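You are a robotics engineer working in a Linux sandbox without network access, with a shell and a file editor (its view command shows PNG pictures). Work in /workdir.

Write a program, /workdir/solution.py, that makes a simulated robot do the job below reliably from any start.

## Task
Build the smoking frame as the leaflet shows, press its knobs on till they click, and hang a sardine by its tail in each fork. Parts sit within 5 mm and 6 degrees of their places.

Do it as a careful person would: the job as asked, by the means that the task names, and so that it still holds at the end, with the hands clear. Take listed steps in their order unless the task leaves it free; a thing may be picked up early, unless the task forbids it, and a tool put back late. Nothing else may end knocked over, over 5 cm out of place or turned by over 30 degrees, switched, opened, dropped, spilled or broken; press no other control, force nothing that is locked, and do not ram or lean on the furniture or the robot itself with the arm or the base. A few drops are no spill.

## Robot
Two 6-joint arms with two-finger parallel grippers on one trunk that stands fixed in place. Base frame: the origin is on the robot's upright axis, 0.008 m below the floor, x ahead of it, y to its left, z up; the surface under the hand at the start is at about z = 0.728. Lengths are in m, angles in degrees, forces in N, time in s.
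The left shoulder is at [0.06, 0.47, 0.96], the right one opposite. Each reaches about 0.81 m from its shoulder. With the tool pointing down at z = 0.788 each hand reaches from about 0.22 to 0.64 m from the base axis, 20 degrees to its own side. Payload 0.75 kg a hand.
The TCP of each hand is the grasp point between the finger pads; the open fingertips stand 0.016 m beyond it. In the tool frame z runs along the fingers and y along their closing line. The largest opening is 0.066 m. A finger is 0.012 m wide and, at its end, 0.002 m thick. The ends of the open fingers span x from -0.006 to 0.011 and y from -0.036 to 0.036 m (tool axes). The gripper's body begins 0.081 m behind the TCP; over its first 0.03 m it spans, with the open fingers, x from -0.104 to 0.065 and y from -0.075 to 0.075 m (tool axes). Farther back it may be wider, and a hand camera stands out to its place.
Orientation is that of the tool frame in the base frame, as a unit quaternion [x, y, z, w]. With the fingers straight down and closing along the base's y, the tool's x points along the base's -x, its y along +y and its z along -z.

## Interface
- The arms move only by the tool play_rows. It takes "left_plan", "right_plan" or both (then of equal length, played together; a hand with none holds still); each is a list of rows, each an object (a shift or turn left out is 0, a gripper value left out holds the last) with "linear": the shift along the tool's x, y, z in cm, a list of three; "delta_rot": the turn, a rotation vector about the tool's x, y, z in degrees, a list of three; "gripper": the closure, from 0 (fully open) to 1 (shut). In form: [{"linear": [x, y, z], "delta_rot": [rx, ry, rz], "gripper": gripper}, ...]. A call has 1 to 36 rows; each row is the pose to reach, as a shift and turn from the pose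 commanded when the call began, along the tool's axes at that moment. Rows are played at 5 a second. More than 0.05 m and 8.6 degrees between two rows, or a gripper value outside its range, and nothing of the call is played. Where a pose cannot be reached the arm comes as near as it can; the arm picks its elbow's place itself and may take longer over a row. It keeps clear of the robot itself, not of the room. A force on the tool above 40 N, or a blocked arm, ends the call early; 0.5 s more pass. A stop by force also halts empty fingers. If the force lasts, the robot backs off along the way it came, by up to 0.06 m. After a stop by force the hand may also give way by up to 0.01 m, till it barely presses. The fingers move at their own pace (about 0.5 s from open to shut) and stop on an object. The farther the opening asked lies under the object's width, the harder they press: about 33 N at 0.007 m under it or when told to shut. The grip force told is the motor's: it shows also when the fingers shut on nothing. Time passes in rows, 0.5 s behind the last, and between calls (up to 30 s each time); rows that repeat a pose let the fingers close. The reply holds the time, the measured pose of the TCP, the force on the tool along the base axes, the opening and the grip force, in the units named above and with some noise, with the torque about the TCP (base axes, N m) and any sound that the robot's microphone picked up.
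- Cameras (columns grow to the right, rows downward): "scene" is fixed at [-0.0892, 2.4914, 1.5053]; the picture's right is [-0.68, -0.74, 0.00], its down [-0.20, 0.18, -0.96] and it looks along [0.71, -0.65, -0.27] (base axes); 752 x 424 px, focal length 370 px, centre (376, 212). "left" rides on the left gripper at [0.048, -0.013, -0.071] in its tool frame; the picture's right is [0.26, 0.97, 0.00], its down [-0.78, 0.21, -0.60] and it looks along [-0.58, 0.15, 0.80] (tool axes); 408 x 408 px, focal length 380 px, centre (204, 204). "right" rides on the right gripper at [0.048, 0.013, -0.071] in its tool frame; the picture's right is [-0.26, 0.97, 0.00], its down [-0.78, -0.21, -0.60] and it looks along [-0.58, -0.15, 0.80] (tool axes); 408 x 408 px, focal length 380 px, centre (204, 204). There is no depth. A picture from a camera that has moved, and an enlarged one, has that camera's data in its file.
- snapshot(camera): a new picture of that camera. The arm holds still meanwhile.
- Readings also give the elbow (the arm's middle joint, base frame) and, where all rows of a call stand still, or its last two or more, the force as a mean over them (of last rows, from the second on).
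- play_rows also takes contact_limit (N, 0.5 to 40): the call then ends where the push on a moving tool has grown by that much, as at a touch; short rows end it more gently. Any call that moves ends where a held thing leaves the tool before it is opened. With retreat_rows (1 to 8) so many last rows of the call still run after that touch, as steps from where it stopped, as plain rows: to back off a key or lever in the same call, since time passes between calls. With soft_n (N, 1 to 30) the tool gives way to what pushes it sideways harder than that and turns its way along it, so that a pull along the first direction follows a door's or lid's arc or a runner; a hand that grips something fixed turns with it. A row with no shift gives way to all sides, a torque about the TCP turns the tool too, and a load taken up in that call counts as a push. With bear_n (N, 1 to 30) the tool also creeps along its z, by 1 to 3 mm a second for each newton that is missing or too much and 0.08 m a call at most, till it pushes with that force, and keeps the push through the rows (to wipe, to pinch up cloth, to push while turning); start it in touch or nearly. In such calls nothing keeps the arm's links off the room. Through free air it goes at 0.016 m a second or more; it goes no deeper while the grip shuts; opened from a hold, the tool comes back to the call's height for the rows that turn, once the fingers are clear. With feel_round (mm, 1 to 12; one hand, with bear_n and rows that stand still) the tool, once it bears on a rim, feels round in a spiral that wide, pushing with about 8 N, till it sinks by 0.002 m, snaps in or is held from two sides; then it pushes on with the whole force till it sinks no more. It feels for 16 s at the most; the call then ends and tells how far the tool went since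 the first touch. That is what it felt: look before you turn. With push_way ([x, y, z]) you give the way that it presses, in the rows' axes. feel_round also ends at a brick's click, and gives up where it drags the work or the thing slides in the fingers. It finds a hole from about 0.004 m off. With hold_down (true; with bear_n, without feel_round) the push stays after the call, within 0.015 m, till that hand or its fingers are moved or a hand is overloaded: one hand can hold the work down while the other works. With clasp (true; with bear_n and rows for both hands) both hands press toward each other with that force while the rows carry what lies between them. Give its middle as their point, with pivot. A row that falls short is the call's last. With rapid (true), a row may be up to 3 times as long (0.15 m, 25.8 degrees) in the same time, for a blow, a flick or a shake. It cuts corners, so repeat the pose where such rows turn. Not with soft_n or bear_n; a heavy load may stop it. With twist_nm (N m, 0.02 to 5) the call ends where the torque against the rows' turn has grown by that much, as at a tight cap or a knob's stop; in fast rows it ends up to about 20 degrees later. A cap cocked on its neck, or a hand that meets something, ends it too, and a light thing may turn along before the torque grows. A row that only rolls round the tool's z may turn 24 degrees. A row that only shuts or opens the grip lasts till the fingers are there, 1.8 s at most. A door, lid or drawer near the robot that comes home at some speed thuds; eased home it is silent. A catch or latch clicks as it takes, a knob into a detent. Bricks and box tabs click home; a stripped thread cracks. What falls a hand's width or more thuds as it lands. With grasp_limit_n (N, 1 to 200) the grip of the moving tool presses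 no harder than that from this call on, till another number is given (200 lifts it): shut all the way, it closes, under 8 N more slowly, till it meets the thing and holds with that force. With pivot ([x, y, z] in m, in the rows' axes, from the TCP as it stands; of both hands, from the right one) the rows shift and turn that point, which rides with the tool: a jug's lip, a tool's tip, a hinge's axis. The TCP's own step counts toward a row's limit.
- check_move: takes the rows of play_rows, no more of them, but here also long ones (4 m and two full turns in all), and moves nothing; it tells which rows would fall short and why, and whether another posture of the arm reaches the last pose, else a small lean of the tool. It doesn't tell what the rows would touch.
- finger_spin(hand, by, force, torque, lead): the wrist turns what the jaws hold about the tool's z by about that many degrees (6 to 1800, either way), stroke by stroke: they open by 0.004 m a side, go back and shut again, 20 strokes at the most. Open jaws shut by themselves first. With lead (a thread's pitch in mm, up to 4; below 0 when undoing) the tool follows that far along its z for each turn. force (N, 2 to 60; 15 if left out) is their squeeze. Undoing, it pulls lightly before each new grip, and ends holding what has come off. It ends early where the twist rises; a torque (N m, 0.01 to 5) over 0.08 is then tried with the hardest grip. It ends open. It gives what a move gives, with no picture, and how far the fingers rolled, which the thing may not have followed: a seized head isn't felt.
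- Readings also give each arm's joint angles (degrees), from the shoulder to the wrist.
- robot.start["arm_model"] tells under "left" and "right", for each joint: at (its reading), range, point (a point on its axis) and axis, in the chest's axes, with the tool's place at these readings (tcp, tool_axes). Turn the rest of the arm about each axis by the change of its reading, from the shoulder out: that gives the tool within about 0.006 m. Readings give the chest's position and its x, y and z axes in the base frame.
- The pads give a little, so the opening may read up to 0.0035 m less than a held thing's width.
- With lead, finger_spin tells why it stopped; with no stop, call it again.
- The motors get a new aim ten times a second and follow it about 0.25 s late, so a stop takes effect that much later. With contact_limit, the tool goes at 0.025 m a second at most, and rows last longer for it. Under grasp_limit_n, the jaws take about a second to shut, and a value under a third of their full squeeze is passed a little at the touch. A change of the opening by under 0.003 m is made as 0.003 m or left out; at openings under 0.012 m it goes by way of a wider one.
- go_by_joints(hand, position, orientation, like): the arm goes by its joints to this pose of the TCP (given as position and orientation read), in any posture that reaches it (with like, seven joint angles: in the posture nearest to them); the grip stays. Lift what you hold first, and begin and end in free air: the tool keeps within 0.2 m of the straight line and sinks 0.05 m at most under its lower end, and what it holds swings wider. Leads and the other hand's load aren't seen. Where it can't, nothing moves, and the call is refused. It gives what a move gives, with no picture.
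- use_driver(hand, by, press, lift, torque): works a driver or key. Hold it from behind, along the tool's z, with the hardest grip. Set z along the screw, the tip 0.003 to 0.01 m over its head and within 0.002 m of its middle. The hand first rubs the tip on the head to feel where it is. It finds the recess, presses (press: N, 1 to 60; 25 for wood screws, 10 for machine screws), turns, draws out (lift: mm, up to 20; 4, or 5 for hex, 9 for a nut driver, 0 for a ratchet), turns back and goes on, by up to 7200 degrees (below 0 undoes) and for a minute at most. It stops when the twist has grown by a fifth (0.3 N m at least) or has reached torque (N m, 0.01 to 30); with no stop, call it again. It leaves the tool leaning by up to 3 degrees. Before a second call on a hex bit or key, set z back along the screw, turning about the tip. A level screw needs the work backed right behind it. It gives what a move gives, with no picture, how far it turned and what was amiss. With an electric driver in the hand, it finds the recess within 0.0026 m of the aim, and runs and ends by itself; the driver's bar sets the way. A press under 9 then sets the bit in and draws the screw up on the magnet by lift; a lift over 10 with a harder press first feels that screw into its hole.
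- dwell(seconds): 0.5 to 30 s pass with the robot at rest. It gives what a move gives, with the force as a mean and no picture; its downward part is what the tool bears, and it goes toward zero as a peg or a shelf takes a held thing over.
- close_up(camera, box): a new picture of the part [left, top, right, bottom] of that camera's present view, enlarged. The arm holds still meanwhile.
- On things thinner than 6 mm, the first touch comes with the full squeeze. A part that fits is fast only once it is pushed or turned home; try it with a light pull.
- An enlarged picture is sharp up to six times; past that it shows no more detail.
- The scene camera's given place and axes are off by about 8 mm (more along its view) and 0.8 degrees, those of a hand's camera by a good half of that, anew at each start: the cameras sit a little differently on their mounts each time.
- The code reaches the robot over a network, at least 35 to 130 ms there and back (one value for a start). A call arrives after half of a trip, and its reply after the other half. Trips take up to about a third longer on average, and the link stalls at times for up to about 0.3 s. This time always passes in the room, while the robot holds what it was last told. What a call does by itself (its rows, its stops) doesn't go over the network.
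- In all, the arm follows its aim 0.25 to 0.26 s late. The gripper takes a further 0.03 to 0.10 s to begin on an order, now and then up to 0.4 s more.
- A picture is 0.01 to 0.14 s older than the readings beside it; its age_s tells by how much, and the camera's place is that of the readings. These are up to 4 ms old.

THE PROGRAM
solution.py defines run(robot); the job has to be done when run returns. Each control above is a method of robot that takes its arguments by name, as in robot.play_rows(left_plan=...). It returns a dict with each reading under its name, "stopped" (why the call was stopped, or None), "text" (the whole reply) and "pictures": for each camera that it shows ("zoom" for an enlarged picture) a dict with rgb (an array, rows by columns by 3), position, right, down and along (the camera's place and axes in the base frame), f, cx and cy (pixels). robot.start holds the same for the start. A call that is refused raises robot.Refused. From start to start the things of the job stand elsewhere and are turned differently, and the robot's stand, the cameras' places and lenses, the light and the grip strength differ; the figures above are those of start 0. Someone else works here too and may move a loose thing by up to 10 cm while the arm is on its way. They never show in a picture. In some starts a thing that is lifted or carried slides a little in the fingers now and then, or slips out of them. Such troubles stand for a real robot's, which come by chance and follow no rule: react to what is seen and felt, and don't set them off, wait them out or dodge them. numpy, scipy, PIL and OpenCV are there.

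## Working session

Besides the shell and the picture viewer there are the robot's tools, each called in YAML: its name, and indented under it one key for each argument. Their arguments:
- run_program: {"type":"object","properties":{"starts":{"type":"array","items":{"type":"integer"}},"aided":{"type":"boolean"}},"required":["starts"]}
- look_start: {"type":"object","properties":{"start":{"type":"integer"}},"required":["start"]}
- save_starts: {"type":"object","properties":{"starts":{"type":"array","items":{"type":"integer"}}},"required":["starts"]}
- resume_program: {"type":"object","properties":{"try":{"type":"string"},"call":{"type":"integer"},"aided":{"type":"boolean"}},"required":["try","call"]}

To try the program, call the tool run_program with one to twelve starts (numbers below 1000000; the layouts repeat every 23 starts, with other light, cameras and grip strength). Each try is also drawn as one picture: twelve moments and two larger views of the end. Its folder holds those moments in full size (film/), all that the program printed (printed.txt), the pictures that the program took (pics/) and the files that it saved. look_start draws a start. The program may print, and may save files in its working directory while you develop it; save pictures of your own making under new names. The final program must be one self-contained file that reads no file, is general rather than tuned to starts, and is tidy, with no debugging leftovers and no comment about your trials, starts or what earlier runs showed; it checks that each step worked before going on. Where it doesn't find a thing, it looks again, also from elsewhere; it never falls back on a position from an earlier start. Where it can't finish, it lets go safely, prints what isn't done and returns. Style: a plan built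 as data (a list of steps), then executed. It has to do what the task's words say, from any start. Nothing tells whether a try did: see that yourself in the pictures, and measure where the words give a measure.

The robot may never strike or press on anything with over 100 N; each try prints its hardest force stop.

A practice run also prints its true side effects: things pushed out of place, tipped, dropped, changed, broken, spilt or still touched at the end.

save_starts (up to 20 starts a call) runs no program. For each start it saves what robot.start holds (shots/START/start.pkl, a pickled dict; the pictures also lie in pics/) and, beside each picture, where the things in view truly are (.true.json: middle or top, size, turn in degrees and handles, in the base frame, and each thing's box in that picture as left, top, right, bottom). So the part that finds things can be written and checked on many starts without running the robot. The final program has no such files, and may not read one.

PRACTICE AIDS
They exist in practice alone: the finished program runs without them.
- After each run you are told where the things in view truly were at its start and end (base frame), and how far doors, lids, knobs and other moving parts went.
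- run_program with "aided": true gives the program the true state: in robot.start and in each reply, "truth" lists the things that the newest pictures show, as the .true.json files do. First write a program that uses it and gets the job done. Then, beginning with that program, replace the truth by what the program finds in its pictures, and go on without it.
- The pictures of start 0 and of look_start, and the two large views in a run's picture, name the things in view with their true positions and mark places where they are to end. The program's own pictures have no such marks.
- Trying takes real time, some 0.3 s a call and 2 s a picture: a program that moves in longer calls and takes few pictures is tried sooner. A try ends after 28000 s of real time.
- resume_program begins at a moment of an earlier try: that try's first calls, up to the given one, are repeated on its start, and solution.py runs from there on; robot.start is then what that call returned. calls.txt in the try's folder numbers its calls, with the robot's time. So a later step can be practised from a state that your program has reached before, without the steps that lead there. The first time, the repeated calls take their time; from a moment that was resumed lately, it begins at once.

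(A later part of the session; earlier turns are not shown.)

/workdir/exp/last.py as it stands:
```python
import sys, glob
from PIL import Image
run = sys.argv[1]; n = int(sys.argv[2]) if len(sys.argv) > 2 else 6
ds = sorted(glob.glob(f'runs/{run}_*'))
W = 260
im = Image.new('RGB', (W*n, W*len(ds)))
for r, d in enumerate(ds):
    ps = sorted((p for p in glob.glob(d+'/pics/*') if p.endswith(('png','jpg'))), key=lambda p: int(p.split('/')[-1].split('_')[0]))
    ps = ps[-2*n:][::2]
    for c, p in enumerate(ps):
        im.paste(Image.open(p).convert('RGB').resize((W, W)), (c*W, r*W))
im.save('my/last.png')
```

View /workdir/my/last.png

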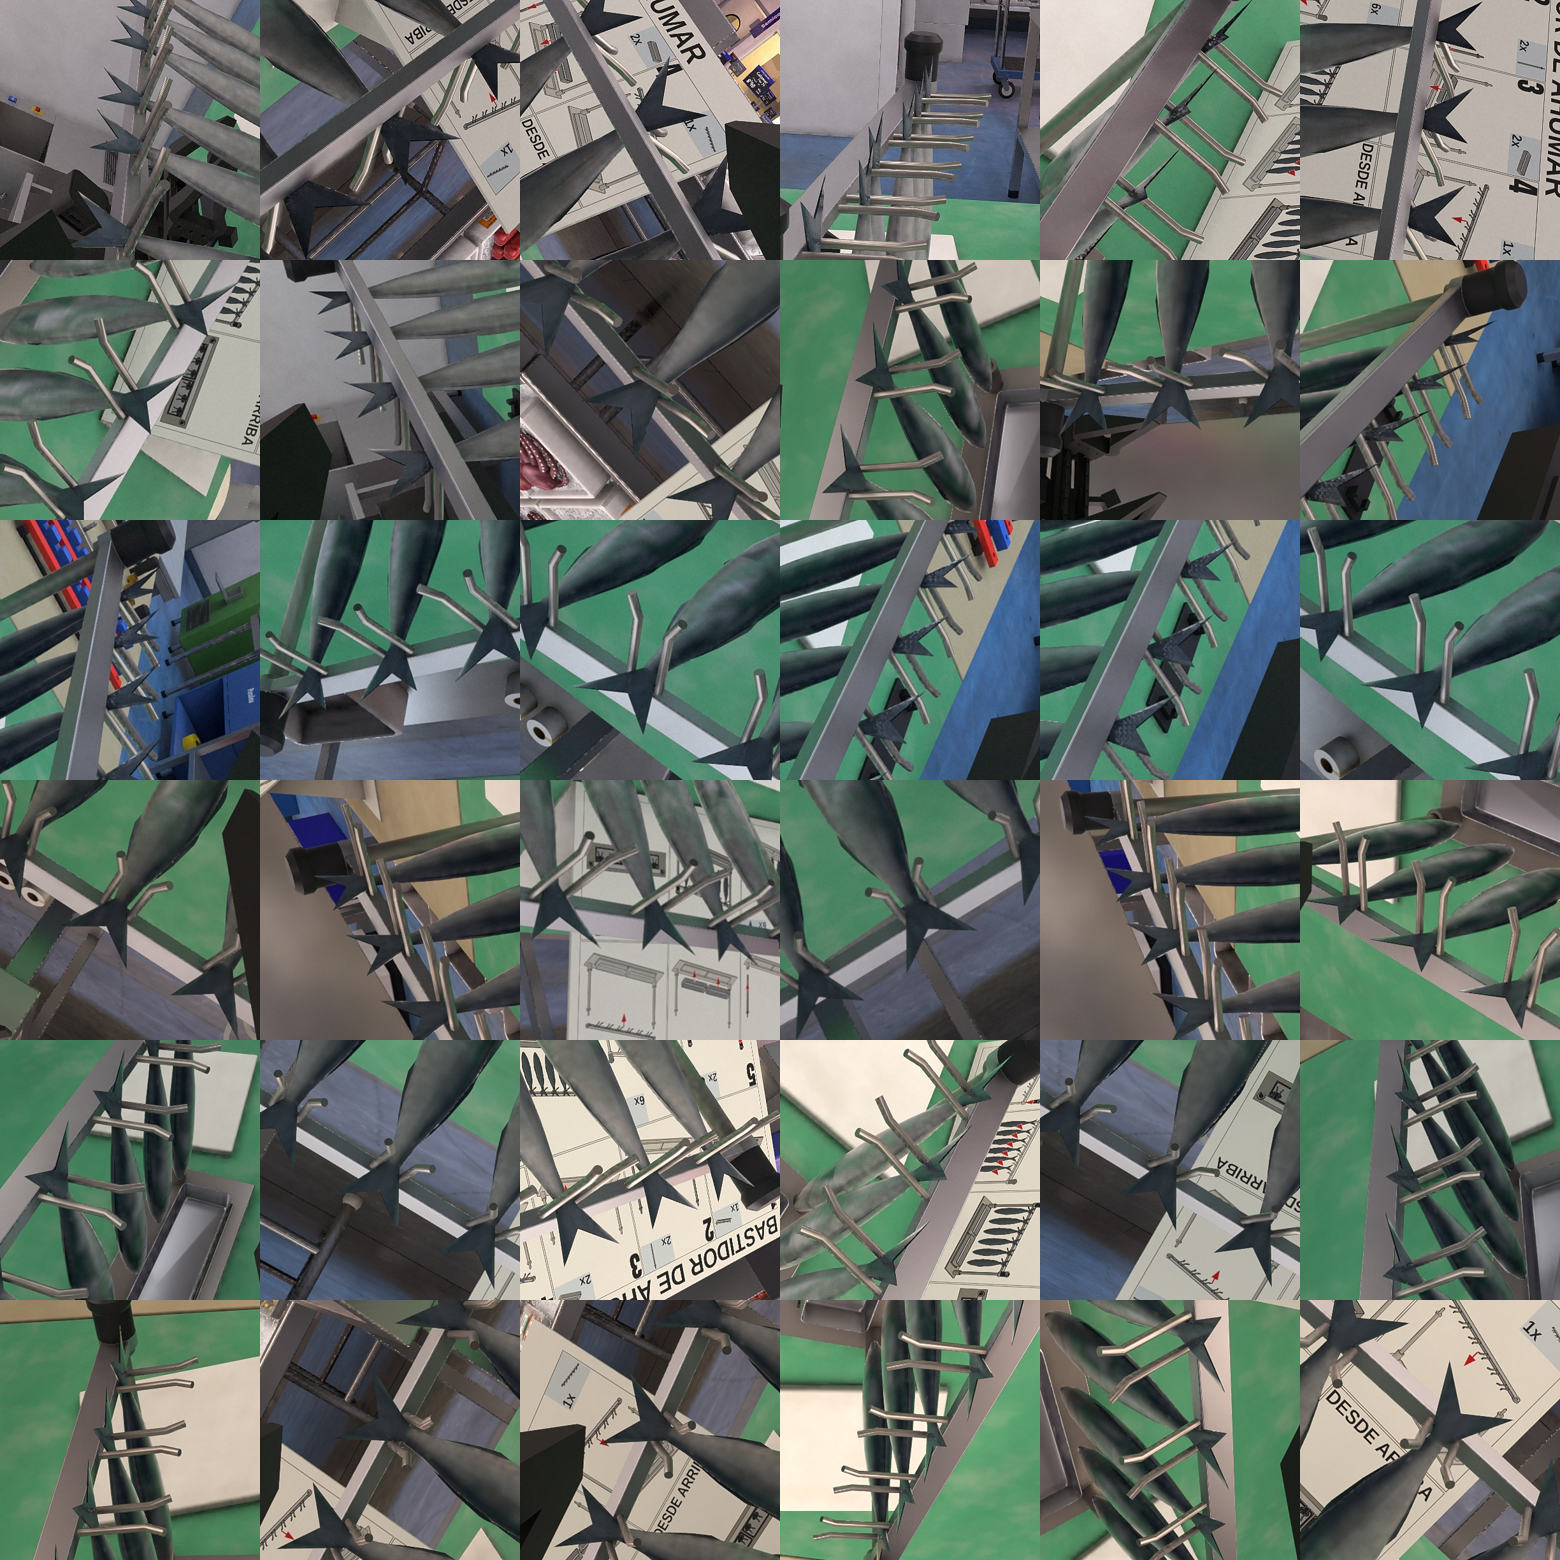

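run_program:
  starts: [510013,510014,510015,510016,510017,510018,510019,510020]

```text
start 510013: the program ran to its end; ended at 2907 s after 1265 calls; force stops 0; side effects: none; picture: runs/073_start510013/film.png
truly, at the start (base frame, m): frame base middle [0.608, 0.034, 0.744], turned -89.0 degrees; frame post middle [0.35, 0.364, 0.744], turned 8.0 degrees; drip trough middle [0.486, 0.097, 0.738], turned -87.0 degrees; frame post middle [0.404, -0.344, 0.744], turned 156.0 degrees; drip trough middle [0.774, -0.041, 0.738], turned 84.0 degrees; fork bar middle [0.385, 0.013, 0.745], turned -89.0 degrees; brined sardine middle [0.494, 0.405, 0.745], turned 84.0 degrees; brined sardine middle [0.559, 0.394, 0.745], turned 79.0 degrees; brined sardine middle [0.624, 0.436, 0.745], turned 78.0 degrees; brined sardine middle [0.61, -0.379, 0.745], turned -67.0 degrees; brined sardine middle [0.672, -0.356, 0.745], turned -72.0 degrees; brined sardine middle [0.794, -0.295, 0.738], turned -133.0 degrees; lock knob middle [0.447, 0.208, 0.741], turned 90.0 degrees; post cradle middle [0.408, -0.333, 0.735], turned -114.0 degrees; bar rest middle [0.405, 0.014, 0.733], turned -89.0 degrees; post cradle middle [0.35, 0.352, 0.735], turned -82.0 degrees
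truly, at the end (base frame, m): frame base middle [0.505, 0.019, 0.744], turned -98.0 degrees; drip trough middle [0.508, 0.104, 0.746], turned -98.0 degrees; frame post middle [0.51, -0.174, 0.851], turned 7.0 degrees; drip trough middle [0.485, -0.066, 0.746], turned -98.0 degrees; fork bar middle [0.512, 0.018, 0.949], turned -98.0 degrees; brined sardine middle [0.526, 0.045, 0.88], turned -88.0 degrees; brined sardine middle [0.541, 0.16, 0.88], turned -28.0 degrees; brined sardine middle [0.534, 0.103, 0.88], turned -11.0 degrees; brined sardine middle [0.503, -0.127, 0.88], turned -45.0 degrees; brined sardine middle [0.516, -0.012, 0.88], turned -4.0 degrees; brined sardine middle [0.506, -0.069, 0.881], turned -76.0 degrees; lock knob middle [0.509, -0.173, 0.968], turned -147.0 degrees
the trough at -86 mm along the frame: the trough is not in the left hand

start 510014: the program ran to its end; ended at 2005 s after 912 calls; force stops 0; side effects: none; picture: runs/073_start510014/film.png
truly, at the start (base frame, m): frame base middle [0.612, 0.226, 0.748], turned -96.0 degrees; frame post middle [0.404, 0.621, 0.748], turned -1.0 degrees; drip trough middle [0.474, 0.369, 0.742], turned -91.0 degrees; frame post middle [0.318, -0.109, 0.748], turned 172.0 degrees; drip trough middle [0.468, 0.1, 0.742], turned -105.0 degrees; fork bar middle [0.375, 0.247, 0.75], turned -94.0 degrees; brined sardine middle [0.574, 0.592, 0.749], turned 83.0 degrees; brined sardine middle [0.639, 0.58, 0.749], turned 78.0 degrees; brined sardine middle [0.704, 0.569, 0.749], turned 81.0 degrees; brined sardine middle [0.453, -0.18, 0.749], turned 96.0 degrees; brined sardine middle [0.544, -0.131, 0.749], turned -100.0 degrees; brined sardine middle [0.747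, -0.145, 0.739], turned -133.0 degrees; lock knob middle [0.465, 0.56, 0.745], turned -135.0 degrees; lock knob middle [0.404, -0.017, 0.745], turned -72.0 degrees; post cradle middle [0.318, -0.096, 0.739], turned -98.0 degrees; post cradle middle [0.403, 0.609, 0.739], turned -91.0 degrees
truly, at the end (base frame, m): frame base middle [0.612, 0.226, 0.748], turned -96.0 degrees; frame post middle [0.662, 0.412, 0.856], turned -166.0 degrees; drip trough middle [0.611, 0.312, 0.75], turned -96.0 degrees; frame post middle [0.622, 0.034, 0.856], turned 34.0 degrees; drip trough middle [0.593, 0.141, 0.75], turned -96.0 degrees; fork bar middle [0.619, 0.226, 0.953], turned -96.0 degrees; brined sardine middle [0.644, 0.369, 0.884], turned -10.0 degrees; brined sardine middle [0.632, 0.254, 0.884], turned -15.0 degrees; brined sardine middle [0.62, 0.139, 0.884], turned -28.0 degrees; brined sardine middle [0.626, 0.196, 0.884], turned -25.0 degrees; brined sardine middle [0.638, 0.312, 0.884], turned 8.0 degrees; brined sardine middle [0.609, 0.081, 0.885], turned 30.0 degrees; lock knob middle [0.621, 0.035, 0.972], turned -180.0 degrees

start 510015: the program ran to its end; ended at 2007 s after 847 calls; force stops 0; side effects: none; picture: runs/073_start510015/film.png
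truly, at the start (base frame, m): frame base middle [0.508, -0.006, 0.738], turned -97.0 degrees; frame post middle [0.303, 0.389, 0.737], turned -9.0 degrees; drip trough middle [0.379, 0.165, 0.731], turned -92.0 degrees; frame post middle [0.33, -0.403, 0.737], turned -177.0 degrees; drip trough middle [0.391, -0.078, 0.731], turned -92.0 degrees; fork bar middle [0.268, 0.031, 0.739], turned -96.0 degrees; brined sardine middle [0.442, 0.361, 0.739], turned 87.0 degrees; brined sardine middle [0.507, 0.354, 0.739], turned 82.0 degrees; brined sardine middle [0.623, 0.391, 0.731], turned -102.0 degrees; brined sardine middle [0.439, -0.335, 0.739], turned -93.0 degrees; brined sardine middle [0.505, -0.342, 0.739], turned -98.0 degrees; brined sardine middle [0.641, -0.349, 0.732], turned -151.0 degrees; lock knob middle [0.366, 0.321, 0.735], turned -136.0 degrees; lock knob middle [0.357, -0.246, 0.735], turned 103.0 degrees; bar rest middle [0.288, 0.029, 0.726], turned -96.0 degrees; brining board middle [0.507, 0.353, 0.724], turned -96.0 degrees
truly, at the end (base frame, m): frame base middle [0.468, 0.016, 0.738], turned -85.0 degrees; frame post middle [0.48, 0.208, 0.845], turned 166.0 degrees; drip trough middle [0.451, 0.1, 0.739], turned -85.0 degrees; frame post middle [0.515, -0.17, 0.845], turned 25.0 degrees; drip trough middle [0.465, -0.07, 0.739], turned -85.0 degrees; fork bar middle [0.474, 0.017, 0.943], turned -85.0 degrees; brined sardine middle [0.472, 0.162, 0.874], turned 70.0 degrees; brined sardine middle [0.482, 0.047, 0.874], turned 47.0 degrees; brined sardine middle [0.473, 0.105, 0.874], turned -103.0 degrees; brined sardine middle [0.498, -0.126, 0.874], turned -3.0 degrees; brined sardine middle [0.493, -0.069, 0.874], turned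 28.0 degrees; brined sardine middle [0.486, -0.011, 0.874], turned 112.0 degrees; lock knob middle [0.479, 0.208, 0.962], turned -64.0 degrees; lock knob middle [0.514, -0.17, 0.962], turned 163.0 degrees
the trough at -86 mm along the frame: stopped in row 3 (left hand): the held thing left the tool; the commanded pose is now the measured one

start 510016: the program ran to its end; ended at 1783 s after 765 calls; force stops 0; side effects: none; picture: runs/073_start510016/film.png
truly, at the start (base frame, m): frame base middle [0.496, -0.012, 0.735], turned -92.0 degrees; frame post middle [0.283, 0.361, 0.734], turned -3.0 degrees; drip trough middle [0.377, 0.093, 0.728], turned -99.0 degrees; frame post middle [0.278, -0.398, 0.734], turned -171.0 degrees; drip trough middle [0.363, -0.132, 0.728], turned -86.0 degrees; fork bar middle [0.269, 0.003, 0.736], turned -93.0 degrees; brined sardine middle [0.44, 0.36, 0.735], turned 95.0 degrees; brined sardine middle [0.507, 0.363, 0.735], turned 90.0 degrees; brined sardine middle [0.572, 0.366, 0.735], turned 93.0 degrees; brined sardine middle [0.414, -0.405, 0.735], turned 95.0 degrees; brined sardine middle [0.5, -0.369, 0.735], turned -97.0 degrees; brined sardine middle [0.627, -0.416, 0.731], turned 39.0 degrees; lock knob middle [0.354, 0.352, 0.732], turned -135.0 degrees; lock knob middle [0.354, -0.263, 0.732], turned 74.0 degrees; bar rest middle [0.29, 0.001, 0.723], turned -93.0 degrees; post cradle middle [0.275, -0.386, 0.725], turned -81.0 degrees
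truly, at the end (base frame, m): frame base middle [0.472, -0.029, 0.735], turned -86.0 degrees; frame post middle [0.488, 0.163, 0.842], turned -172.0 degrees; drip trough middle [0.457, 0.055, 0.736], turned -86.0 degrees; frame post middle [0.517, -0.216, 0.842], turned 5.0 degrees; drip trough middle [0.469, -0.114, 0.736], turned -86.0 degrees; fork bar middle [0.478, -0.029, 0.94], turned -86.0 degrees; brined sardine middle [0.482, 0.001, 0.871], turned 170.0 degrees; brined sardine middle [0.478, 0.117, 0.871], turned 165.0 degrees; brined sardine middle [0.483, 0.059, 0.871], turned 164.0 degrees; brined sardine middle [0.496, -0.114, 0.871], turned -157.0 degrees; brined sardine middle [0.489, -0.057, 0.871], turned 171.0 degrees; brined sardine middle [0.5, -0.172, 0.871], turned 173.0 degrees; lock knob middle [0.486, 0.163, 0.958], turned 112.0 degrees; lock knob middle [0.515, -0.216, 0.958], turned 140.0 degrees

start 510017: the program ran to its end; ended at 2185 s after 935 calls; force stops 0; side effects: none; picture: runs/073_start510017/film.png
truly, at the start (base frame, m): frame base middle [0.532, -0.014, 0.738], turned -83.0 degrees; frame post middle [0.285, 0.334, 0.737], turned 6.0 degrees; drip trough middle [0.412, 0.073, 0.732], turned -87.0 degrees; frame post middle [0.324, -0.399, 0.737], turned -171.0 degrees; drip trough middle [0.412, -0.129, 0.732], turned -95.0 degrees; fork bar middle [0.312, -0.02, 0.739], turned -87.0 degrees; brined sardine middle [0.404, 0.338, 0.739], turned 94.0 degrees; brined sardine middle [0.492, 0.339, 0.739], turned 88.0 degrees; brined sardine middle [0.603, 0.351, 0.731], turned 91.0 degrees; brined sardine middle [0.467, -0.359, 0.739], turned -84.0 degrees; brined sardine middle [0.533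, -0.356, 0.739], turned -89.0 degrees; brined sardine middle [0.748, -0.313, 0.729], turned 116.0 degrees; lock knob middle [0.349, 0.241, 0.735], turned -95.0 degrees; lock knob middle [0.381, -0.273, 0.735], turned -119.0 degrees; bar rest middle [0.333, -0.019, 0.727], turned -87.0 degrees; post cradle middle [0.321, -0.386, 0.729], turned -81.0 degrees
truly, at the end (base frame, m): frame base middle [0.485, -0.002, 0.738], turned -97.0 degrees; frame post middle [0.537, 0.183, 0.845], turned 133.0 degrees; drip trough middle [0.485, 0.084, 0.74], turned -97.0 degrees; frame post middle [0.494, -0.194, 0.845], turned 11.0 degrees; drip trough middle [0.467, -0.086, 0.74], turned -97.0 degrees; fork bar middle [0.492, -0.002, 0.943], turned -97.0 degrees; brined sardine middle [0.513, 0.083, 0.874], turned -162.0 degrees; brined sardine middle [0.519, 0.14, 0.874], turned -151.0 degrees; brined sardine middle [0.5, 0.026, 0.875], turned 158.0 degrees; brined sardine middle [0.486, -0.148, 0.874], turned -142.0 degrees; brined sardine middle [0.499, -0.033, 0.874], turned 146.0 degrees; brined sardine middle [0.489, -0.09, 0.874], turned 158.0 degrees; lock knob middle [0.536, 0.184, 0.962], turned -157.0 degrees
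the trough at -86 mm along the frame: the trough is not to be seen where it was expected
the sardine at -145 mm along the frame: stopped in row 5 (left hand): the held thing left the tool; the commanded pose is now the measured one

start 510018: the program ran to its end; ended at 2021 s after 910 calls; force stops 0; side effects: none; picture: runs/073_start510018/film.png
truly, at the start (base frame, m): frame base middle [0.545, -0.012, 0.73], turned -85.0 degrees; frame post middle [0.279, 0.288, 0.729], turned 7.0 degrees; drip trough middle [0.407, 0.051, 0.723], turned -72.0 degrees; frame post middle [0.361, -0.431, 0.729], turned -179.0 degrees; drip trough middle [0.439, -0.141, 0.723], turned -79.0 degrees; fork bar middle [0.319, -0.043, 0.731], turned -84.0 degrees; brined sardine middle [0.434, 0.316, 0.73], turned 100.0 degrees; brined sardine middle [0.5, 0.325, 0.73], turned 95.0 degrees; brined sardine middle [0.578, 0.36, 0.73], turned 115.0 degrees; brined sardine middle [0.593, -0.381, 0.73], turned -78.0 degrees; brined sardine middle [0.658, -0.371, 0.73], turned -83.0 degrees; brined sardine middle [0.772, -0.397, 0.728], turned 79.0 degrees; lock knob middle [0.362, 0.234, 0.727], turned 68.0 degrees; lock knob middle [0.408, -0.295, 0.727], turned -102.0 degrees; bar rest middle [0.339, -0.041, 0.718], turned -84.0 degrees; post cradle middle [0.36, -0.418, 0.72], turned -89.0 degrees
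truly, at the end (base frame, m): frame base middle [0.5, -0.009, 0.73], turned -99.0 degrees; drip trough middle [0.503, 0.077, 0.731], turned -99.0 degrees; frame post middle [0.501, -0.201, 0.837], turned 7.0 degrees; drip trough middle [0.478, -0.091, 0.731], turned -99.0 degrees; fork bar middle [0.507, -0.01, 0.935], turned -99.0 degrees; brined sardine middle [0.532, 0.075, 0.866], turned -174.0 degrees; brined sardine middle [0.54, 0.132, 0.866], turned 15.0 degrees; brined sardine middle [0.517, 0.018, 0.866], turned 103.0 degrees; brined sardine middle [0.495, -0.155, 0.866], turned -65.0 degrees; brined sardine middle [0.513, -0.04, 0.866], turned -108.0 degrees; brined sardine middle [0.5, -0.097, 0.866], turned 172.0 degrees; lock knob middle [0.558, 0.175, 0.953], turned 4.0 degrees; lock knob middle [0.499, -0.201, 0.953], turned -160.0 degrees

start 510019: the program ran to its end; ended at 2311 s after 1046 calls; force stops 0; side effects: none; picture: runs/073_start510019/film.png
truly, at the start (base frame, m): frame base middle [0.563, 0.274, 0.747], turned -79.0 degrees; frame post middle [0.3, 0.641, 0.746], turned -5.0 degrees; drip trough middle [0.419, 0.403, 0.74], turned -87.0 degrees; frame post middle [0.33, -0.081, 0.746], turned 174.0 degrees; drip trough middle [0.422, 0.181, 0.74], turned -93.0 degrees; fork bar middle [0.325, 0.278, 0.748], turned -89.0 degrees; brined sardine middle [0.44, 0.724, 0.739], turned 91.0 degrees; brined sardine middle [0.556, 0.719, 0.747], turned -96.0 degrees; brined sardine middle [0.644, 0.69, 0.747], turned -89.0 degrees; brined sardine middle [0.497, -0.077, 0.747], turned -88.0 degrees; brined sardine middle [0.562, -0.078, 0.747], turned -93.0 degrees; brined sardine middle [0.704, -0.127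, 0.742], turned -27.0 degrees; lock knob middle [0.426, 0.594, 0.744], turned -71.0 degrees; lock knob middle [0.422, 0.004, 0.744], turned 179.0 degrees; post cradle middle [0.33, -0.069, 0.737], turned -96.0 degrees; bar rest middle [0.345, 0.278, 0.735], turned -89.0 degrees
truly, at the end (base frame, m): frame base middle [0.563, 0.274, 0.747], turned -79.0 degrees; frame post middle [0.629, 0.093, 0.854], turned 171.0 degrees; drip trough middle [0.537, 0.357, 0.748], turned -79.0 degrees; frame post middle [0.557, 0.466, 0.854], turned -53.0 degrees; drip trough middle [0.57, 0.186, 0.748], turned -80.0 degrees; fork bar middle [0.569, 0.274, 0.952], turned -79.0 degrees; brined sardine middle [0.585, 0.248, 0.883], turned 4.0 degrees; brined sardine middle [0.552, 0.419, 0.883], turned 17.0 degrees; brined sardine middle [0.603, 0.133, 0.883], turned 123.0 degrees; brined sardine middle [0.563, 0.362, 0.883], turned 13.0 degrees; brined sardine middle [0.575, 0.305, 0.883], turned 58.0 degrees; brined sardine middle [0.592, 0.19, 0.883], turned -155.0 degrees; lock knob middle [0.627, 0.092, 0.97], turned -138.0 degrees; lock knob middle [0.555, 0.465, 0.97], turned -126.0 degrees

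start 510020: the program ran to its end; ended at 2996 s after 1284 calls; force stops 0; side effects: none; picture: runs/073_start510020/film.png
truly, at the start (base frame, m): frame base middle [0.622, 0.29, 0.74], turned -179.0 degrees; frame post middle [0.244, 0.722, 0.739], turned -11.0 degrees; drip trough middle [0.386, 0.478, 0.733], turned -97.0 degrees; frame post middle [0.272, -0.023, 0.739], turned -175.0 degrees; drip trough middle [0.358, 0.232, 0.733], turned -92.0 degrees; fork bar middle [0.246, 0.336, 0.741], turned -85.0 degrees; brined sardine middle [0.344, 0.756, 0.741], turned -91.0 degrees; brined sardine middle [0.413, 0.768, 0.741], turned 94.0 degrees; brined sardine middle [0.523, 0.754, 0.733], turned 101.0 degrees; brined sardine middle [0.454, -0.084, 0.741], turned -78.0 degrees; brined sardine middle [0.488, 0.013, 0.741], turned -78.0 degrees; brined sardine middle [0.624, -0.025, 0.733], turned 129.0 degrees; lock knob middle [0.298, 0.572, 0.737], turned -108.0 degrees; lock knob middle [0.327, 0.076, 0.737], turned -104.0 degrees; post cradle middle [0.27, -0.01, 0.73], turned -85.0 degrees; bar rest middle [0.267, 0.338, 0.728], turned -85.0 degrees
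truly, at the end (base frame, m): frame base middle [0.527, 0.231, 0.74], turned -156.0 degrees; drip trough middle [0.603, 0.274, 0.741], turned 24.0 degrees; frame post middle [0.365, 0.127, 0.847], turned -66.0 degrees; drip trough middle [0.446, 0.205, 0.741], turned 24.0 degrees; fork bar middle [0.529, 0.225, 0.945], turned -157.0 degrees; brined sardine middle [0.507, 0.204, 0.876], turned 141.0 degrees; brined sardine middle [0.4, 0.157, 0.876], turned 91.0 degrees; brined sardine middle [0.454, 0.18, 0.876], turned 146.0 degrees; brined sardine middle [0.558, 0.232, 0.876], turned 123.0 degrees; brined sardine middle [0.613, 0.25, 0.876], turned 21.0 degrees; brined sardine middle [0.666, 0.273, 0.876], turned -101.0 degrees; lock knob middle [0.713, 0.28, 0.964], turned 135.0 degrees; lock knob middle [0.364, 0.129, 0.964], turned 77.0 degrees
```

```bash
cd /workdir && python3 exp/last.py 073 2>&1 | tail -3; cat src/h_steps.py
```

```text
# ---------------------------------------------------------------------------
# The steps of the job: where each thing goes, by which ways, and what is looked at
# ---------------------------------------------------------------------------

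class Way:
    """A thing's poses, measured from its place.

    The entry leads to the three poses of the core: the thing is looked at in the first, aimed finely
    in the second, and is in its place in the third. The close eases it into the pose in which it is let go.
    Facing tells whether the fingers have to point along the place's y or against it.
    """

    def __init__(self, core, cost=0.0, entry=(), close=(), facing=0):
        self.entry, self.core, self.close, self.cost, self.facing = entry, core, close, cost, facing
        self.path = [*entry, *core, *close]


def hanging_ways(hanging):
    """A sardine's ways into a fork: from the fork's side, or tail first through the frame and back."""
    ways = []
    for turn, yaw in itertools.product(SARDINE.turns, both_ways(0, 12)):
        def poses(*points):
            return [offset(y=y, z=z) @ spin(EZ, yaw) @ spin(EX, pitch) @ hanging @ turn for y, z, pitch in points]
        close = poses((0, 3.5, 0), (0, 0.5, 0))
        ways.append(Way(poses((-51, 6, 0), (-42, 6, 0), (-4, 3.5, 0)), (yaw / 12) ** 2, close=close, facing=1))
        ways += [Way(poses((-51, 6, pitch), (-42, 6, pitch), (-8, 4, pitch / 2)), (yaw / 12) ** 2 + pitch / 25,
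                     poses((110, -10, pitch), (70, z, pitch), (y, z, pitch)), close, facing=-1)
                 for y, z, pitch in ((-37, -37, 22), (-30, -34, 34), (-23, -31, 44))]
    return ways


class Step:
    """One thing brought to its place, x millimetres along the frame."""

    action = "bring"
    kind = None
    tip = (0, 0, 0)               # the thing's point that has to meet its place
    slack = (0.8, 0.8, 1.8)       # how finely that point is aimed, mm
    twist_slack = (0.7, 0.7, 5)   # and the thing's turn, degrees
    upright = np.eye(4)           # its pose in its place
    play = (2, 2, 3, 2, 2, 0)     # how far it is likely to settle from that, mm and degrees
    allowed = (3.5, 3.5, 3.5, 4, 4, 4)   # and how far it may
    slip = (3, 1.5, 2, 1.5, 3, 1.5)      # how far it is likely to be off in the hand
    rises = (10, 45)              # how steeply the other hand looks down on it, degrees
    ways = []

    def __init__(self, frame, x=0):
        self.frame, self.x = frame, x
        self.thing, self.watcher, self.done, self.tries = None, None, False, 0

    def __str__(self):
        return f"the {self.kind.name} at {self.x:+.0f} mm along the frame"

    def urgent(self):
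        """Whether the other things of its kind would bar the way to its place."""
        return False

    def mates(self):
        """The parts that the thing goes into or onto."""
        return [self.frame.base] + self.frame.parts(TROUGH)

    def sight_place(self, measure):
        """Measure the place and tie the pictures' cameras to it."""
        self.frame.sight(measure, [self.frame.base], self.place(), (2.5, 2.5, 2, 0, 0, 0.2))

    def tools(self, poses, thing):
        """The tool's poses that bring the held thing to these ones, which are measured from its place."""
        return [self.place() @ T @ thing.grip.tool for T in poses]

    def seat(self, thing):
        """The pose that the thing has in its place, turned as nearly as it is now."""
        return min((self.place() @ self.upright @ turn for turn in self.kind.turns), key=lambda T: gap(T, thing.pose)[1])

    def met(self, thing, T):
        """Whether a held thing has come to this pose, which is measured from its place."""
        now, tip = inv(self.place()) @ thing.pose, vec(*self.tip) * MM
        turn = np.abs(rotvec(now[:3, :3] @ T[:3, :3].T)) / DEG
        print('  end off', round(norm(apply(now, tip) - apply(T, tip)) / MM, 1), turn.round(1))  # DEBUG
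        return norm(apply(now, tip) - apply(T, tip)) < 6 * MM and all(turn < 0.8 * vec(*self.allowed[3:]))

    def beside(self, thing):
        """Whether this is a thing of its kind that is nearly in its place, which no other has taken."""
        return thing.kind is self.kind and not self.thing and gap(self.seat(thing), thing.pose)[0] < 0.06


class ClearWay(Step):
    action = "clear"

    def __str__(self):
        return "the clearing of the frame's surroundings"


class StandPost(Step):
    kind = POST
    ways = [Way([offset(z=z) @ turn for z in (46, 33, 3)]) for turn in SPINS]

    def place(self):
        return self.frame.base.pose @ offset(self.x, SOCKET_Y, PLATE_TOP)

    def spots(self, post):
        return [self.frame.base.around(self.x, SOCKET_Y, SOCKET_TOP, 55), post.around(0, 0, COLLAR, 50)]


class LayTrough(Step):
    kind = TROUGH
    slack, twist_slack, rises = (1.2, 1.2, 2), (1.5, 1.0, 0.8), (30, 70)
    play, allowed = (2, 2, 2, 3, 1.5, 1.5), (4.2, 4.2, 2.6, 4, 1.8, 4)
    ways = [Way([offset(y=25 * np.sign(tilt), z=z) @ spin(EX, -tilt) @ offset(y=-25 * np.sign(tilt)) @ turn
                 for z in (32, 9, 1.5)], abs(tilt) / 6) for turn in SPINS[::9] for tilt in both_ways(0, 6, 12, 18, 24)]

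    def place(self):
        return self.frame.base.pose @ offset(self.x, SEAT_Y, PLATE_TOP)

    def spots(self, trough):
        return [trough.around(x, 0, 12, 70) for x in (-60, 60)]


class LayBar(Step):
    kind = BAR
    twist_slack, rises = (1.0, 0.45, 0.3), (20, 60)
    play, allowed = (1, 1, 3, 3, 0.8, 0.3), (3.5, 3.5, 3.5, 10, 1.2, 1.2)
    ways = [Way([offset(z=z) for z in (40, 29, 3)])]

    def mates(self):
        return self.frame.parts(POST)

    def place(self):
        a, b = (self.frame.part(POST, x) for x in both_ways(SOCKET_X))
        a, b = (post.point(0, 0, POST_LENGTH) - EZ * (POST_LENGTH - COLLAR) * MM for post in (a, b))
        return flat_pose(*(a + b) / 2, math.atan2(*(b - a)[1::-1]))

    def spots(self, bar):
        return [post.around(0, 0, POST_LENGTH, 50) for post in self.mates()]

    def sight_place(self, measure):
        for post in self.mates():
            measure(post, post.pose, (0.7, 0.7, 1.5, 0.8, 0.8, 0)).anchor(post.pose)


class SetKnob(Step):
    kind = KNOB
    rises = (0, 30)
    upright = offset(z=3)
    play, allowed = (1, 1, 3, 3, 3, 0), (3.5, 3.5, 8, 10, 10, 4)
    ways = [Way([offset(z=z) @ turn for z in (30, 20, 7)]) for turn in SPINS]

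    def mates(self):
        return [self.frame.part(POST, self.x), self.frame.part(BAR)]

    def place(self):
        return self.frame.part(POST, self.x).pose @ offset(z=COLLAR + BAR_HEIGHT)

    def spots(self, knob):
        return [self.frame.part(POST, self.x).around(0, 0, POST_LENGTH, 55)]

    def sight_place(self, measure):
        self.frame.sight(measure, self.mates(), self.place(), (2, 2, 1.5, 0.3, 0.3, 0.3))
        with contextlib.suppress(Lost):
            measure(self.frame.part(POST, self.x), self.place(), (0.5, 0.5, 0.3, 0.1, 0.1, 0))


class PressKnob(Step):
    action = "press"
    firm = 0   # how often it has borne a firm press without a click

    def __str__(self):
        return f"the press on the knob at {self.x:+.0f} mm along the frame"


class HangSardine(Step):
    kind = SARDINE
    tip = (NECK, 0, 0)
    slack, twist_slack, rises = (1, 2, 1.5), (3, 3, 4), (18, 55)
    upright = pose(rotation=axes_zy(EY, EX)) @ offset(-NECK)
    play, allowed = (1.5, 6, 2, 3, 3, 8), (6, 31, 7, 20, 20, 45)
    slip = (3, 1.5, 2, 6, 4, 5)
    ways = hanging_ways(upright)
    redone = 0

    def urgent(self):
        return self.frame.faces_away() and abs(self.x) == max(FORKS)

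    def mates(self):
        return self.frame.parts(BAR)

    def place(self):
        return self.frame.part(BAR).pose @ offset(self.x, -15, 1)

    def spots(self, sardine):
        fork = self.frame.part(BAR).around(self.x, -30, 5, 60)
        return [np.vstack([sardine.around(NECK + 8, 0, 0, 60), fork]), sardine.around(-65, 0, 0, 65)]

    def sight_place(self, measure):
        self.frame.sight(measure, self.mates(), self.place(), (2, 2.5, 1.5, 1.5, 0.3, 0.4))


class Tidy(Step):
    action = "tidy"

    def __str__(self):
        return "the return of the boards"


class Review(Step):
    action = "review"

    def __str__(self):
        return "the last look at the sardines"


PLAN = ([(ClearWay, 0)]
        + [(StandPost, x) for x in both_ways(SOCKET_X)]
        + [(LayTrough, x) for x in both_ways(SEAT_X)]
        + [(LayBar, 0)]
        + [(SetKnob, x) for x in both_ways(SOCKET_X)]
        + [(PressKnob, x) for x in both_ways(SOCKET_X)]
        + [(HangSardine, x) for x in sorted(FORKS, key=abs, reverse=True)]
        + [(Tidy, 0), (Review, 0)])


class Frame:
    """The smoking frame, as far as it is built."""

    def __init__(self):
        self.base = None
        self.steps = [step(self, x) for step, x in PLAN]

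    def open_steps(self):
        return [step for step in self.steps if not step.done]

    def end_on(self):
        return abs(self.base.pose[0, 0]) > 0.45

    def faces_away(self):
        return self.base.pose[1, 0] > 0.6

    def reopen(self, *sorts):
        for step in self.steps:
            step.done = step.done and not isinstance(step, sorts)

    def whole(self):
        return [self.base] + [step.thing for step in self.steps if step.thing]

    def group(self, parts):
        """Some parts as one rigid thing, in the base's frame."""
        group = Thing(copy.copy(BASE), self.base.pose)
        group.kind.shape, group.members = Shape(), parts
        for part in parts:
            group.kind.shape.add(part.kind.shape, inv(group.pose) @ part.pose)
        return group

    def move(self, where, parts):
        """Take note that these parts have moved as the base would by going there."""
        change = where @ inv(self.base.pose)
        for part in parts:
            part.pose = change @ part.pose

    def sight(self, measure, parts, about, sigma):
        """Measure the frame, or its swaying top, by some parts, and tie the pictures' cameras to them."""
        try:
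            fit = measure(self.group(parts), about, sigma)
        except Lost:
            raise Lost(self.base) from None
        where = between(self.base.pose, fit.pose, 0.5 if norm(fit.x[:3]) < 5 * MM else 1)
        self.move(where, [part for part in self.whole() if self.base in parts or part.kind not in (BASE, TROUGH)])
        fit.anchor(where)

    def parts(self, kind):
        return [step.thing for step in self.steps if step.kind is kind and step.thing]

    def part(self, kind, x=0):
        return next(step.thing for step in self.steps if step.kind is kind and step.x == x)
```

View /workdir/runs/073_start510020/film.png

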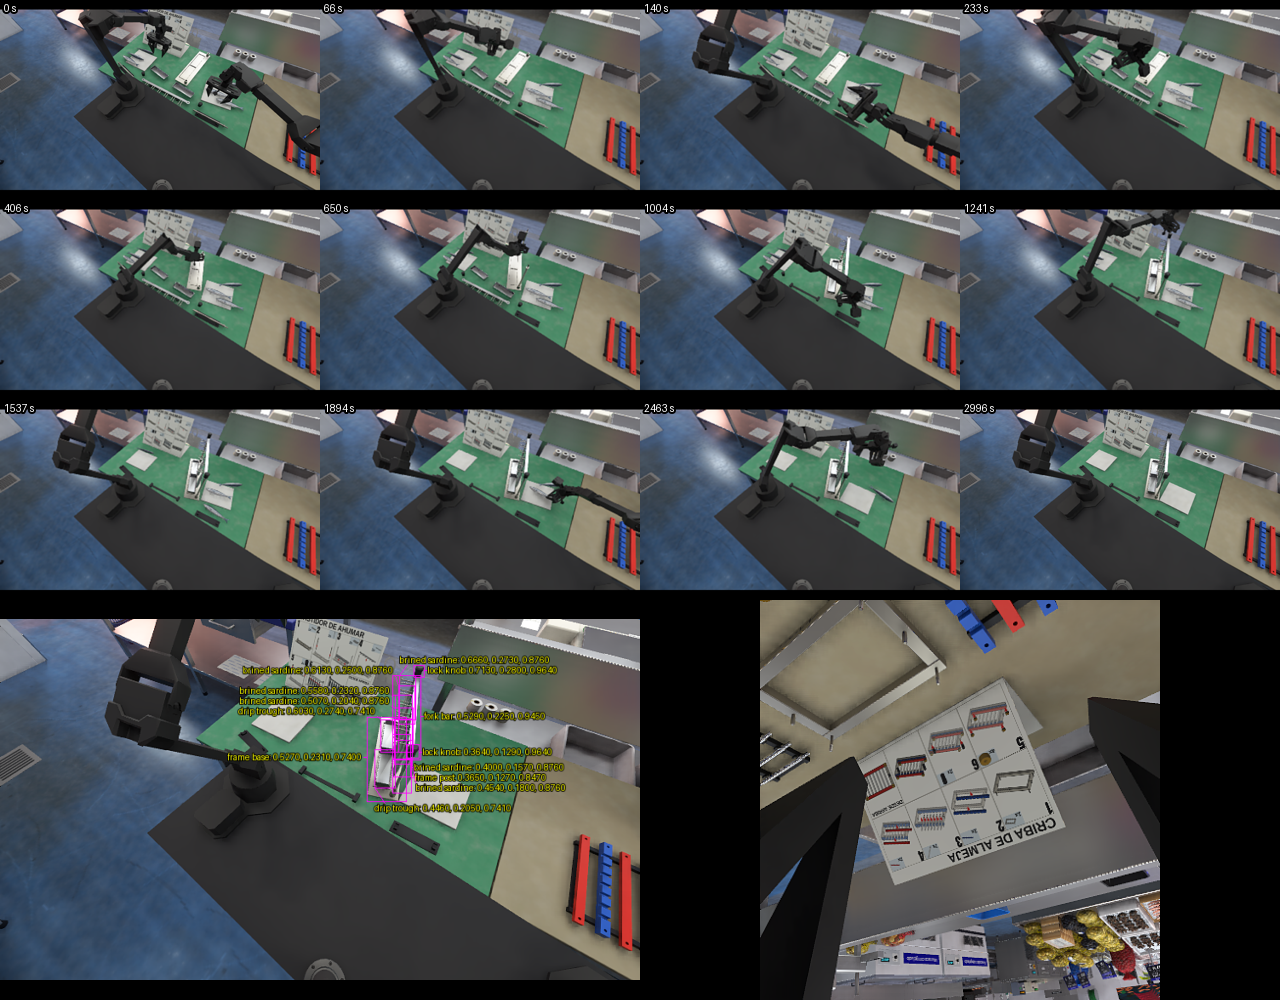

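```bash
cd /workdir && grep -n "^SOCKET_X\|^SEAT_X\|^FORKS\|SOCKET_Y\b.*=\|SEAT_Y\b.*=" src/c_parts.py | head; cat > exp/meas.py <<'EOF'
import numpy as np, math
D = {
510011: ("0.582 -0.081 0.741 -101", "t 0.588 0.006 0.743;p 0.575 -0.274 0.849;t 0.555 -0.164 0.743;b 0.589 -0.082 0.946;s 0.625 0.058 0.878;s 0.61 0.002 0.878;s 0.6 -0.055 0.878;s 0.577 -0.169 0.878;s 0.587 -0.112 0.878;s 0.566 -0.226 0.878;k 0.648 0.099 0.965;k 0.573 -0.273 0.965"),
510012: ("0.562 -0.064 0.745 -87", "p 0.582 0.127 0.852;t 0.546 0.022 0.746;p 0.602 -0.252 0.852;t 0.555 -0.151 0.746;b 0.568 -0.064 0.949;s 0.577 -0.035 0.88;s 0.571 0.081 0.88;s 0.574 0.023 0.88;s 0.581 -0.151 0.881;s 0.586 -0.208 0.88;s 0.577 -0.093 0.881;k 0.601 -0.252 0.968"),
510013: ("0.505 0.019 0.744 -98", "t 0.508 0.104 0.746;p 0.51 -0.174 0.851;t 0.485 -0.066 0.746;b 0.512 0.018 0.949;s 0.526 0.045 0.88;s 0.541 0.16 0.88;s 0.534 0.103 0.88;s 0.503 -0.127 0.88;s 0.516 -0.012 0.88;s 0.506 -0.069 0.881;k 0.509 -0.173 0.968"),
510014: ("0.612 0.226 0.748 -96", "p 0.662 0.412 0.856;t 0.611 0.312 0.75;p 0.622 0.034 0.856;t 0.593 0.141 0.75;b 0.619 0.226 0.953;s 0.644 0.369 0.884;s 0.632 0.254 0.884;s 0.62 0.139 0.884;s 0.626 0.196 0.884;s 0.638 0.312 0.884;s 0.609 0.081 0.885;k 0.621 0.035 0.972"),
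510015: ("0.468 0.016 0.738 -85", "p 0.48 0.208 0.845;t 0.451 0.1 0.739;p 0.515 -0.17 0.845;t 0.465 -0.07 0.739;b 0.474 0.017 0.943;s 0.472 0.162 0.874;s 0.482 0.047 0.874;s 0.473 0.105 0.874;s 0.498 -0.126 0.874;s 0.493 -0.069 0.874;s 0.486 -0.011 0.874;k 0.479 0.208 0.962;k 0.514 -0.17 0.962"),
510016: ("0.472 -0.029 0.735 -86", "p 0.488 0.163 0.842;t 0.457 0.055 0.736;p 0.517 -0.216 0.842;t 0.469 -0.114 0.736;b 0.478 -0.029 0.94;s 0.482 0.001 0.871;s 0.478 0.117 0.871;s 0.483 0.059 0.871;s 0.496 -0.114 0.871;s 0.489 -0.057 0.871;s 0.5 -0.172 0.871;k 0.486 0.163 0.958;k 0.515 -0.216 0.958"),
510017: ("0.485 -0.002 0.738 -97", "p 0.537 0.183 0.845;t 0.485 0.084 0.74;p 0.494 -0.194 0.845;t 0.467 -0.086 0.74;b 0.492 -0.002 0.943;s 0.513 0.083 0.874;s 0.519 0.14 0.874;s 0.5 0.026 0.875;s 0.486 -0.148 0.874;s 0.499 -0.033 0.874;s 0.489 -0.09 0.874;k 0.536 0.184 0.962"),
510018: ("0.5 -0.009 0.73 -99", "t 0.503 0.077 0.731;p 0.501 -0.201 0.837;t 0.478 -0.091 0.731;b 0.507 -0.01 0.935;s 0.532 0.075 0.866;s 0.54 0.132 0.866;s 0.517 0.018 0.866;s 0.495 -0.155 0.866;s 0.513 -0.04 0.866;s 0.5 -0.097 0.866;k 0.558 0.175 0.953;k 0.499 -0.201 0.953"),
510019: ("0.563 0.274 0.747 -79", "p 0.629 0.093 0.854;t 0.537 0.357 0.748;p 0.557 0.466 0.854;t 0.57 0.186 0.748;b 0.569 0.274 0.952;s 0.585 0.248 0.883;s 0.552 0.419 0.883;s 0.603 0.133 0.883;s 0.563 0.362 0.883;s 0.575 0.305 0.883;s 0.592 0.19 0.883;k 0.627 0.092 0.97;k 0.555 0.465 0.97"),
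510020: ("0.527 0.231 0.74 -156.4", "t 0.603 0.274 0.741;p 0.365 0.127 0.847;t 0.446 0.205 0.741;b 0.529 0.225 0.945;s 0.507 0.204 0.876;s 0.4 0.157 0.876;s 0.454 0.18 0.876;s 0.558 0.232 0.876;s 0.613 0.25 0.876;s 0.666 0.273 0.876;k 0.713 0.28 0.964;k 0.364 0.129 0.964"),
}
for n,(b,ts) in D.items():
    *p,a = map(float,b.split()); a=math.radians(a)
    R=np.array([[math.cos(a),math.sin(a),0],[-math.sin(a),math.cos(a),0],[0,0,1]])
    out=[]
    for t in ts.split(';'):
        k,*v=t.split(); v=(R@(np.array(list(map(float,v)))-p)*1000).round().astype(int)
        out.append((k,*v))
    print(n,' '.join(f"{k}({x},{y},{z})" for k,x,y,z in sorted(out)))
EOF
python3 exp/meas.py
```

```text
7:SOCKET_X, SOCKET_Y, SOCKET_TOP, PLATE_TOP = 190.0, 32.0, 36.6, 7.0
8:SEAT_X, SEAT_Y = 86.0, -10.5
11:FORKS = (-145, -87, -29, 29, 87, 145)
185:               for grip in grips((x, SEAT_Y + y, 14), -EZ, EY, 1, 3, both_ways(30, 48), cost=2)])
247:            + [(x, SOCKET_Y, SOCKET_TOP - 11, 11) for x in both_ways(SOCKET_X)], handles=base_handles())
510011 b(0,7,205) k(-189,30,224) k(190,28,224) p(191,30,108) s(-145,16,137) s(-87,12,137) s(-29,13,137) s(29,11,137) s(87,12,137) s(145,12,137) t(-87,-11,2) t(87,-11,2)
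510012 b(0,6,204) k(190,29,223) p(-190,30,107) p(190,30,107) s(-144,17,135) s(-86,17,135) s(-28,16,135) s(30,13,136) s(88,14,136) s(145,16,135) t(-87,-11,1) t(87,-12,1)
510013 b(0,7,205) k(190,31,224) p(190,32,107) s(-145,16,136) s(-87,17,136) s(-29,17,136) s(29,15,136) s(87,13,137) s(145,18,136) t(-85,-9,2) t(87,-8,2)
510014 b(-1,7,205) k(189,29,224) p(-190,30,108) p(190,30,108) s(-146,17,136) s(-88,17,136) s(-30,17,136) s(28,17,136) s(86,17,136) s(145,12,137) t(-85,-10,2) t(87,-10,2)
510015 b(0,6,205) k(-190,28,224) k(189,30,224) p(-190,29,107) p(189,31,107) s(-145,17,136) s(-88,13,136) s(-30,17,136) s(28,16,136) s(87,17,136) s(144,18,136) t(-85,-10,1) t(85,-10,1)
510016 b(0,6,205) k(-191,27,223) k(190,30,223) p(-190,29,107) p(190,32,107) s(-145,16,136) s(-87,17,136) s(-29,12,136) s(29,15,136) s(86,18,136) s(145,18,136) t(-85,-9,1) t(85,-9,1)
510017 b(-1,7,205) k(-191,28,224) p(-190,29,107) p(189,32,107) s(-145,16,136) s(-88,17,136) s(-30,11,137) s(29,18,136) s(87,15,136) s(145,19,136) t(-85,-10,2) t(86,-8,2)
510018 b(0,7,205) k(-191,29,223) k(190,29,223) p(189,31,107) s(-146,17,136) s(-88,18,136) s(-29,13,136) s(29,18,136) s(87,14,136) s(145,18,136) t(-85,-10,1) t(84,-9,1)
510019 b(1,6,205) k(-189,29,223) k(191,28,223) p(-190,31,107) p(190,30,107) s(-144,17,136) s(-86,17,136) s(-28,18,136) s(30,17,136) s(88,12,136) s(146,12,136) t(-86,-10,1) t(88,-10,1)
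510020 b(1,6,205) k(-190,30,224) k(190,28,224) p(190,30,107) s(-144,17,136) s(-86,17,136) s(-29,11,136) s(29,17,136) s(87,18,136) s(146,17,136) t(-87,-9,1) t(85,-9,1)
```

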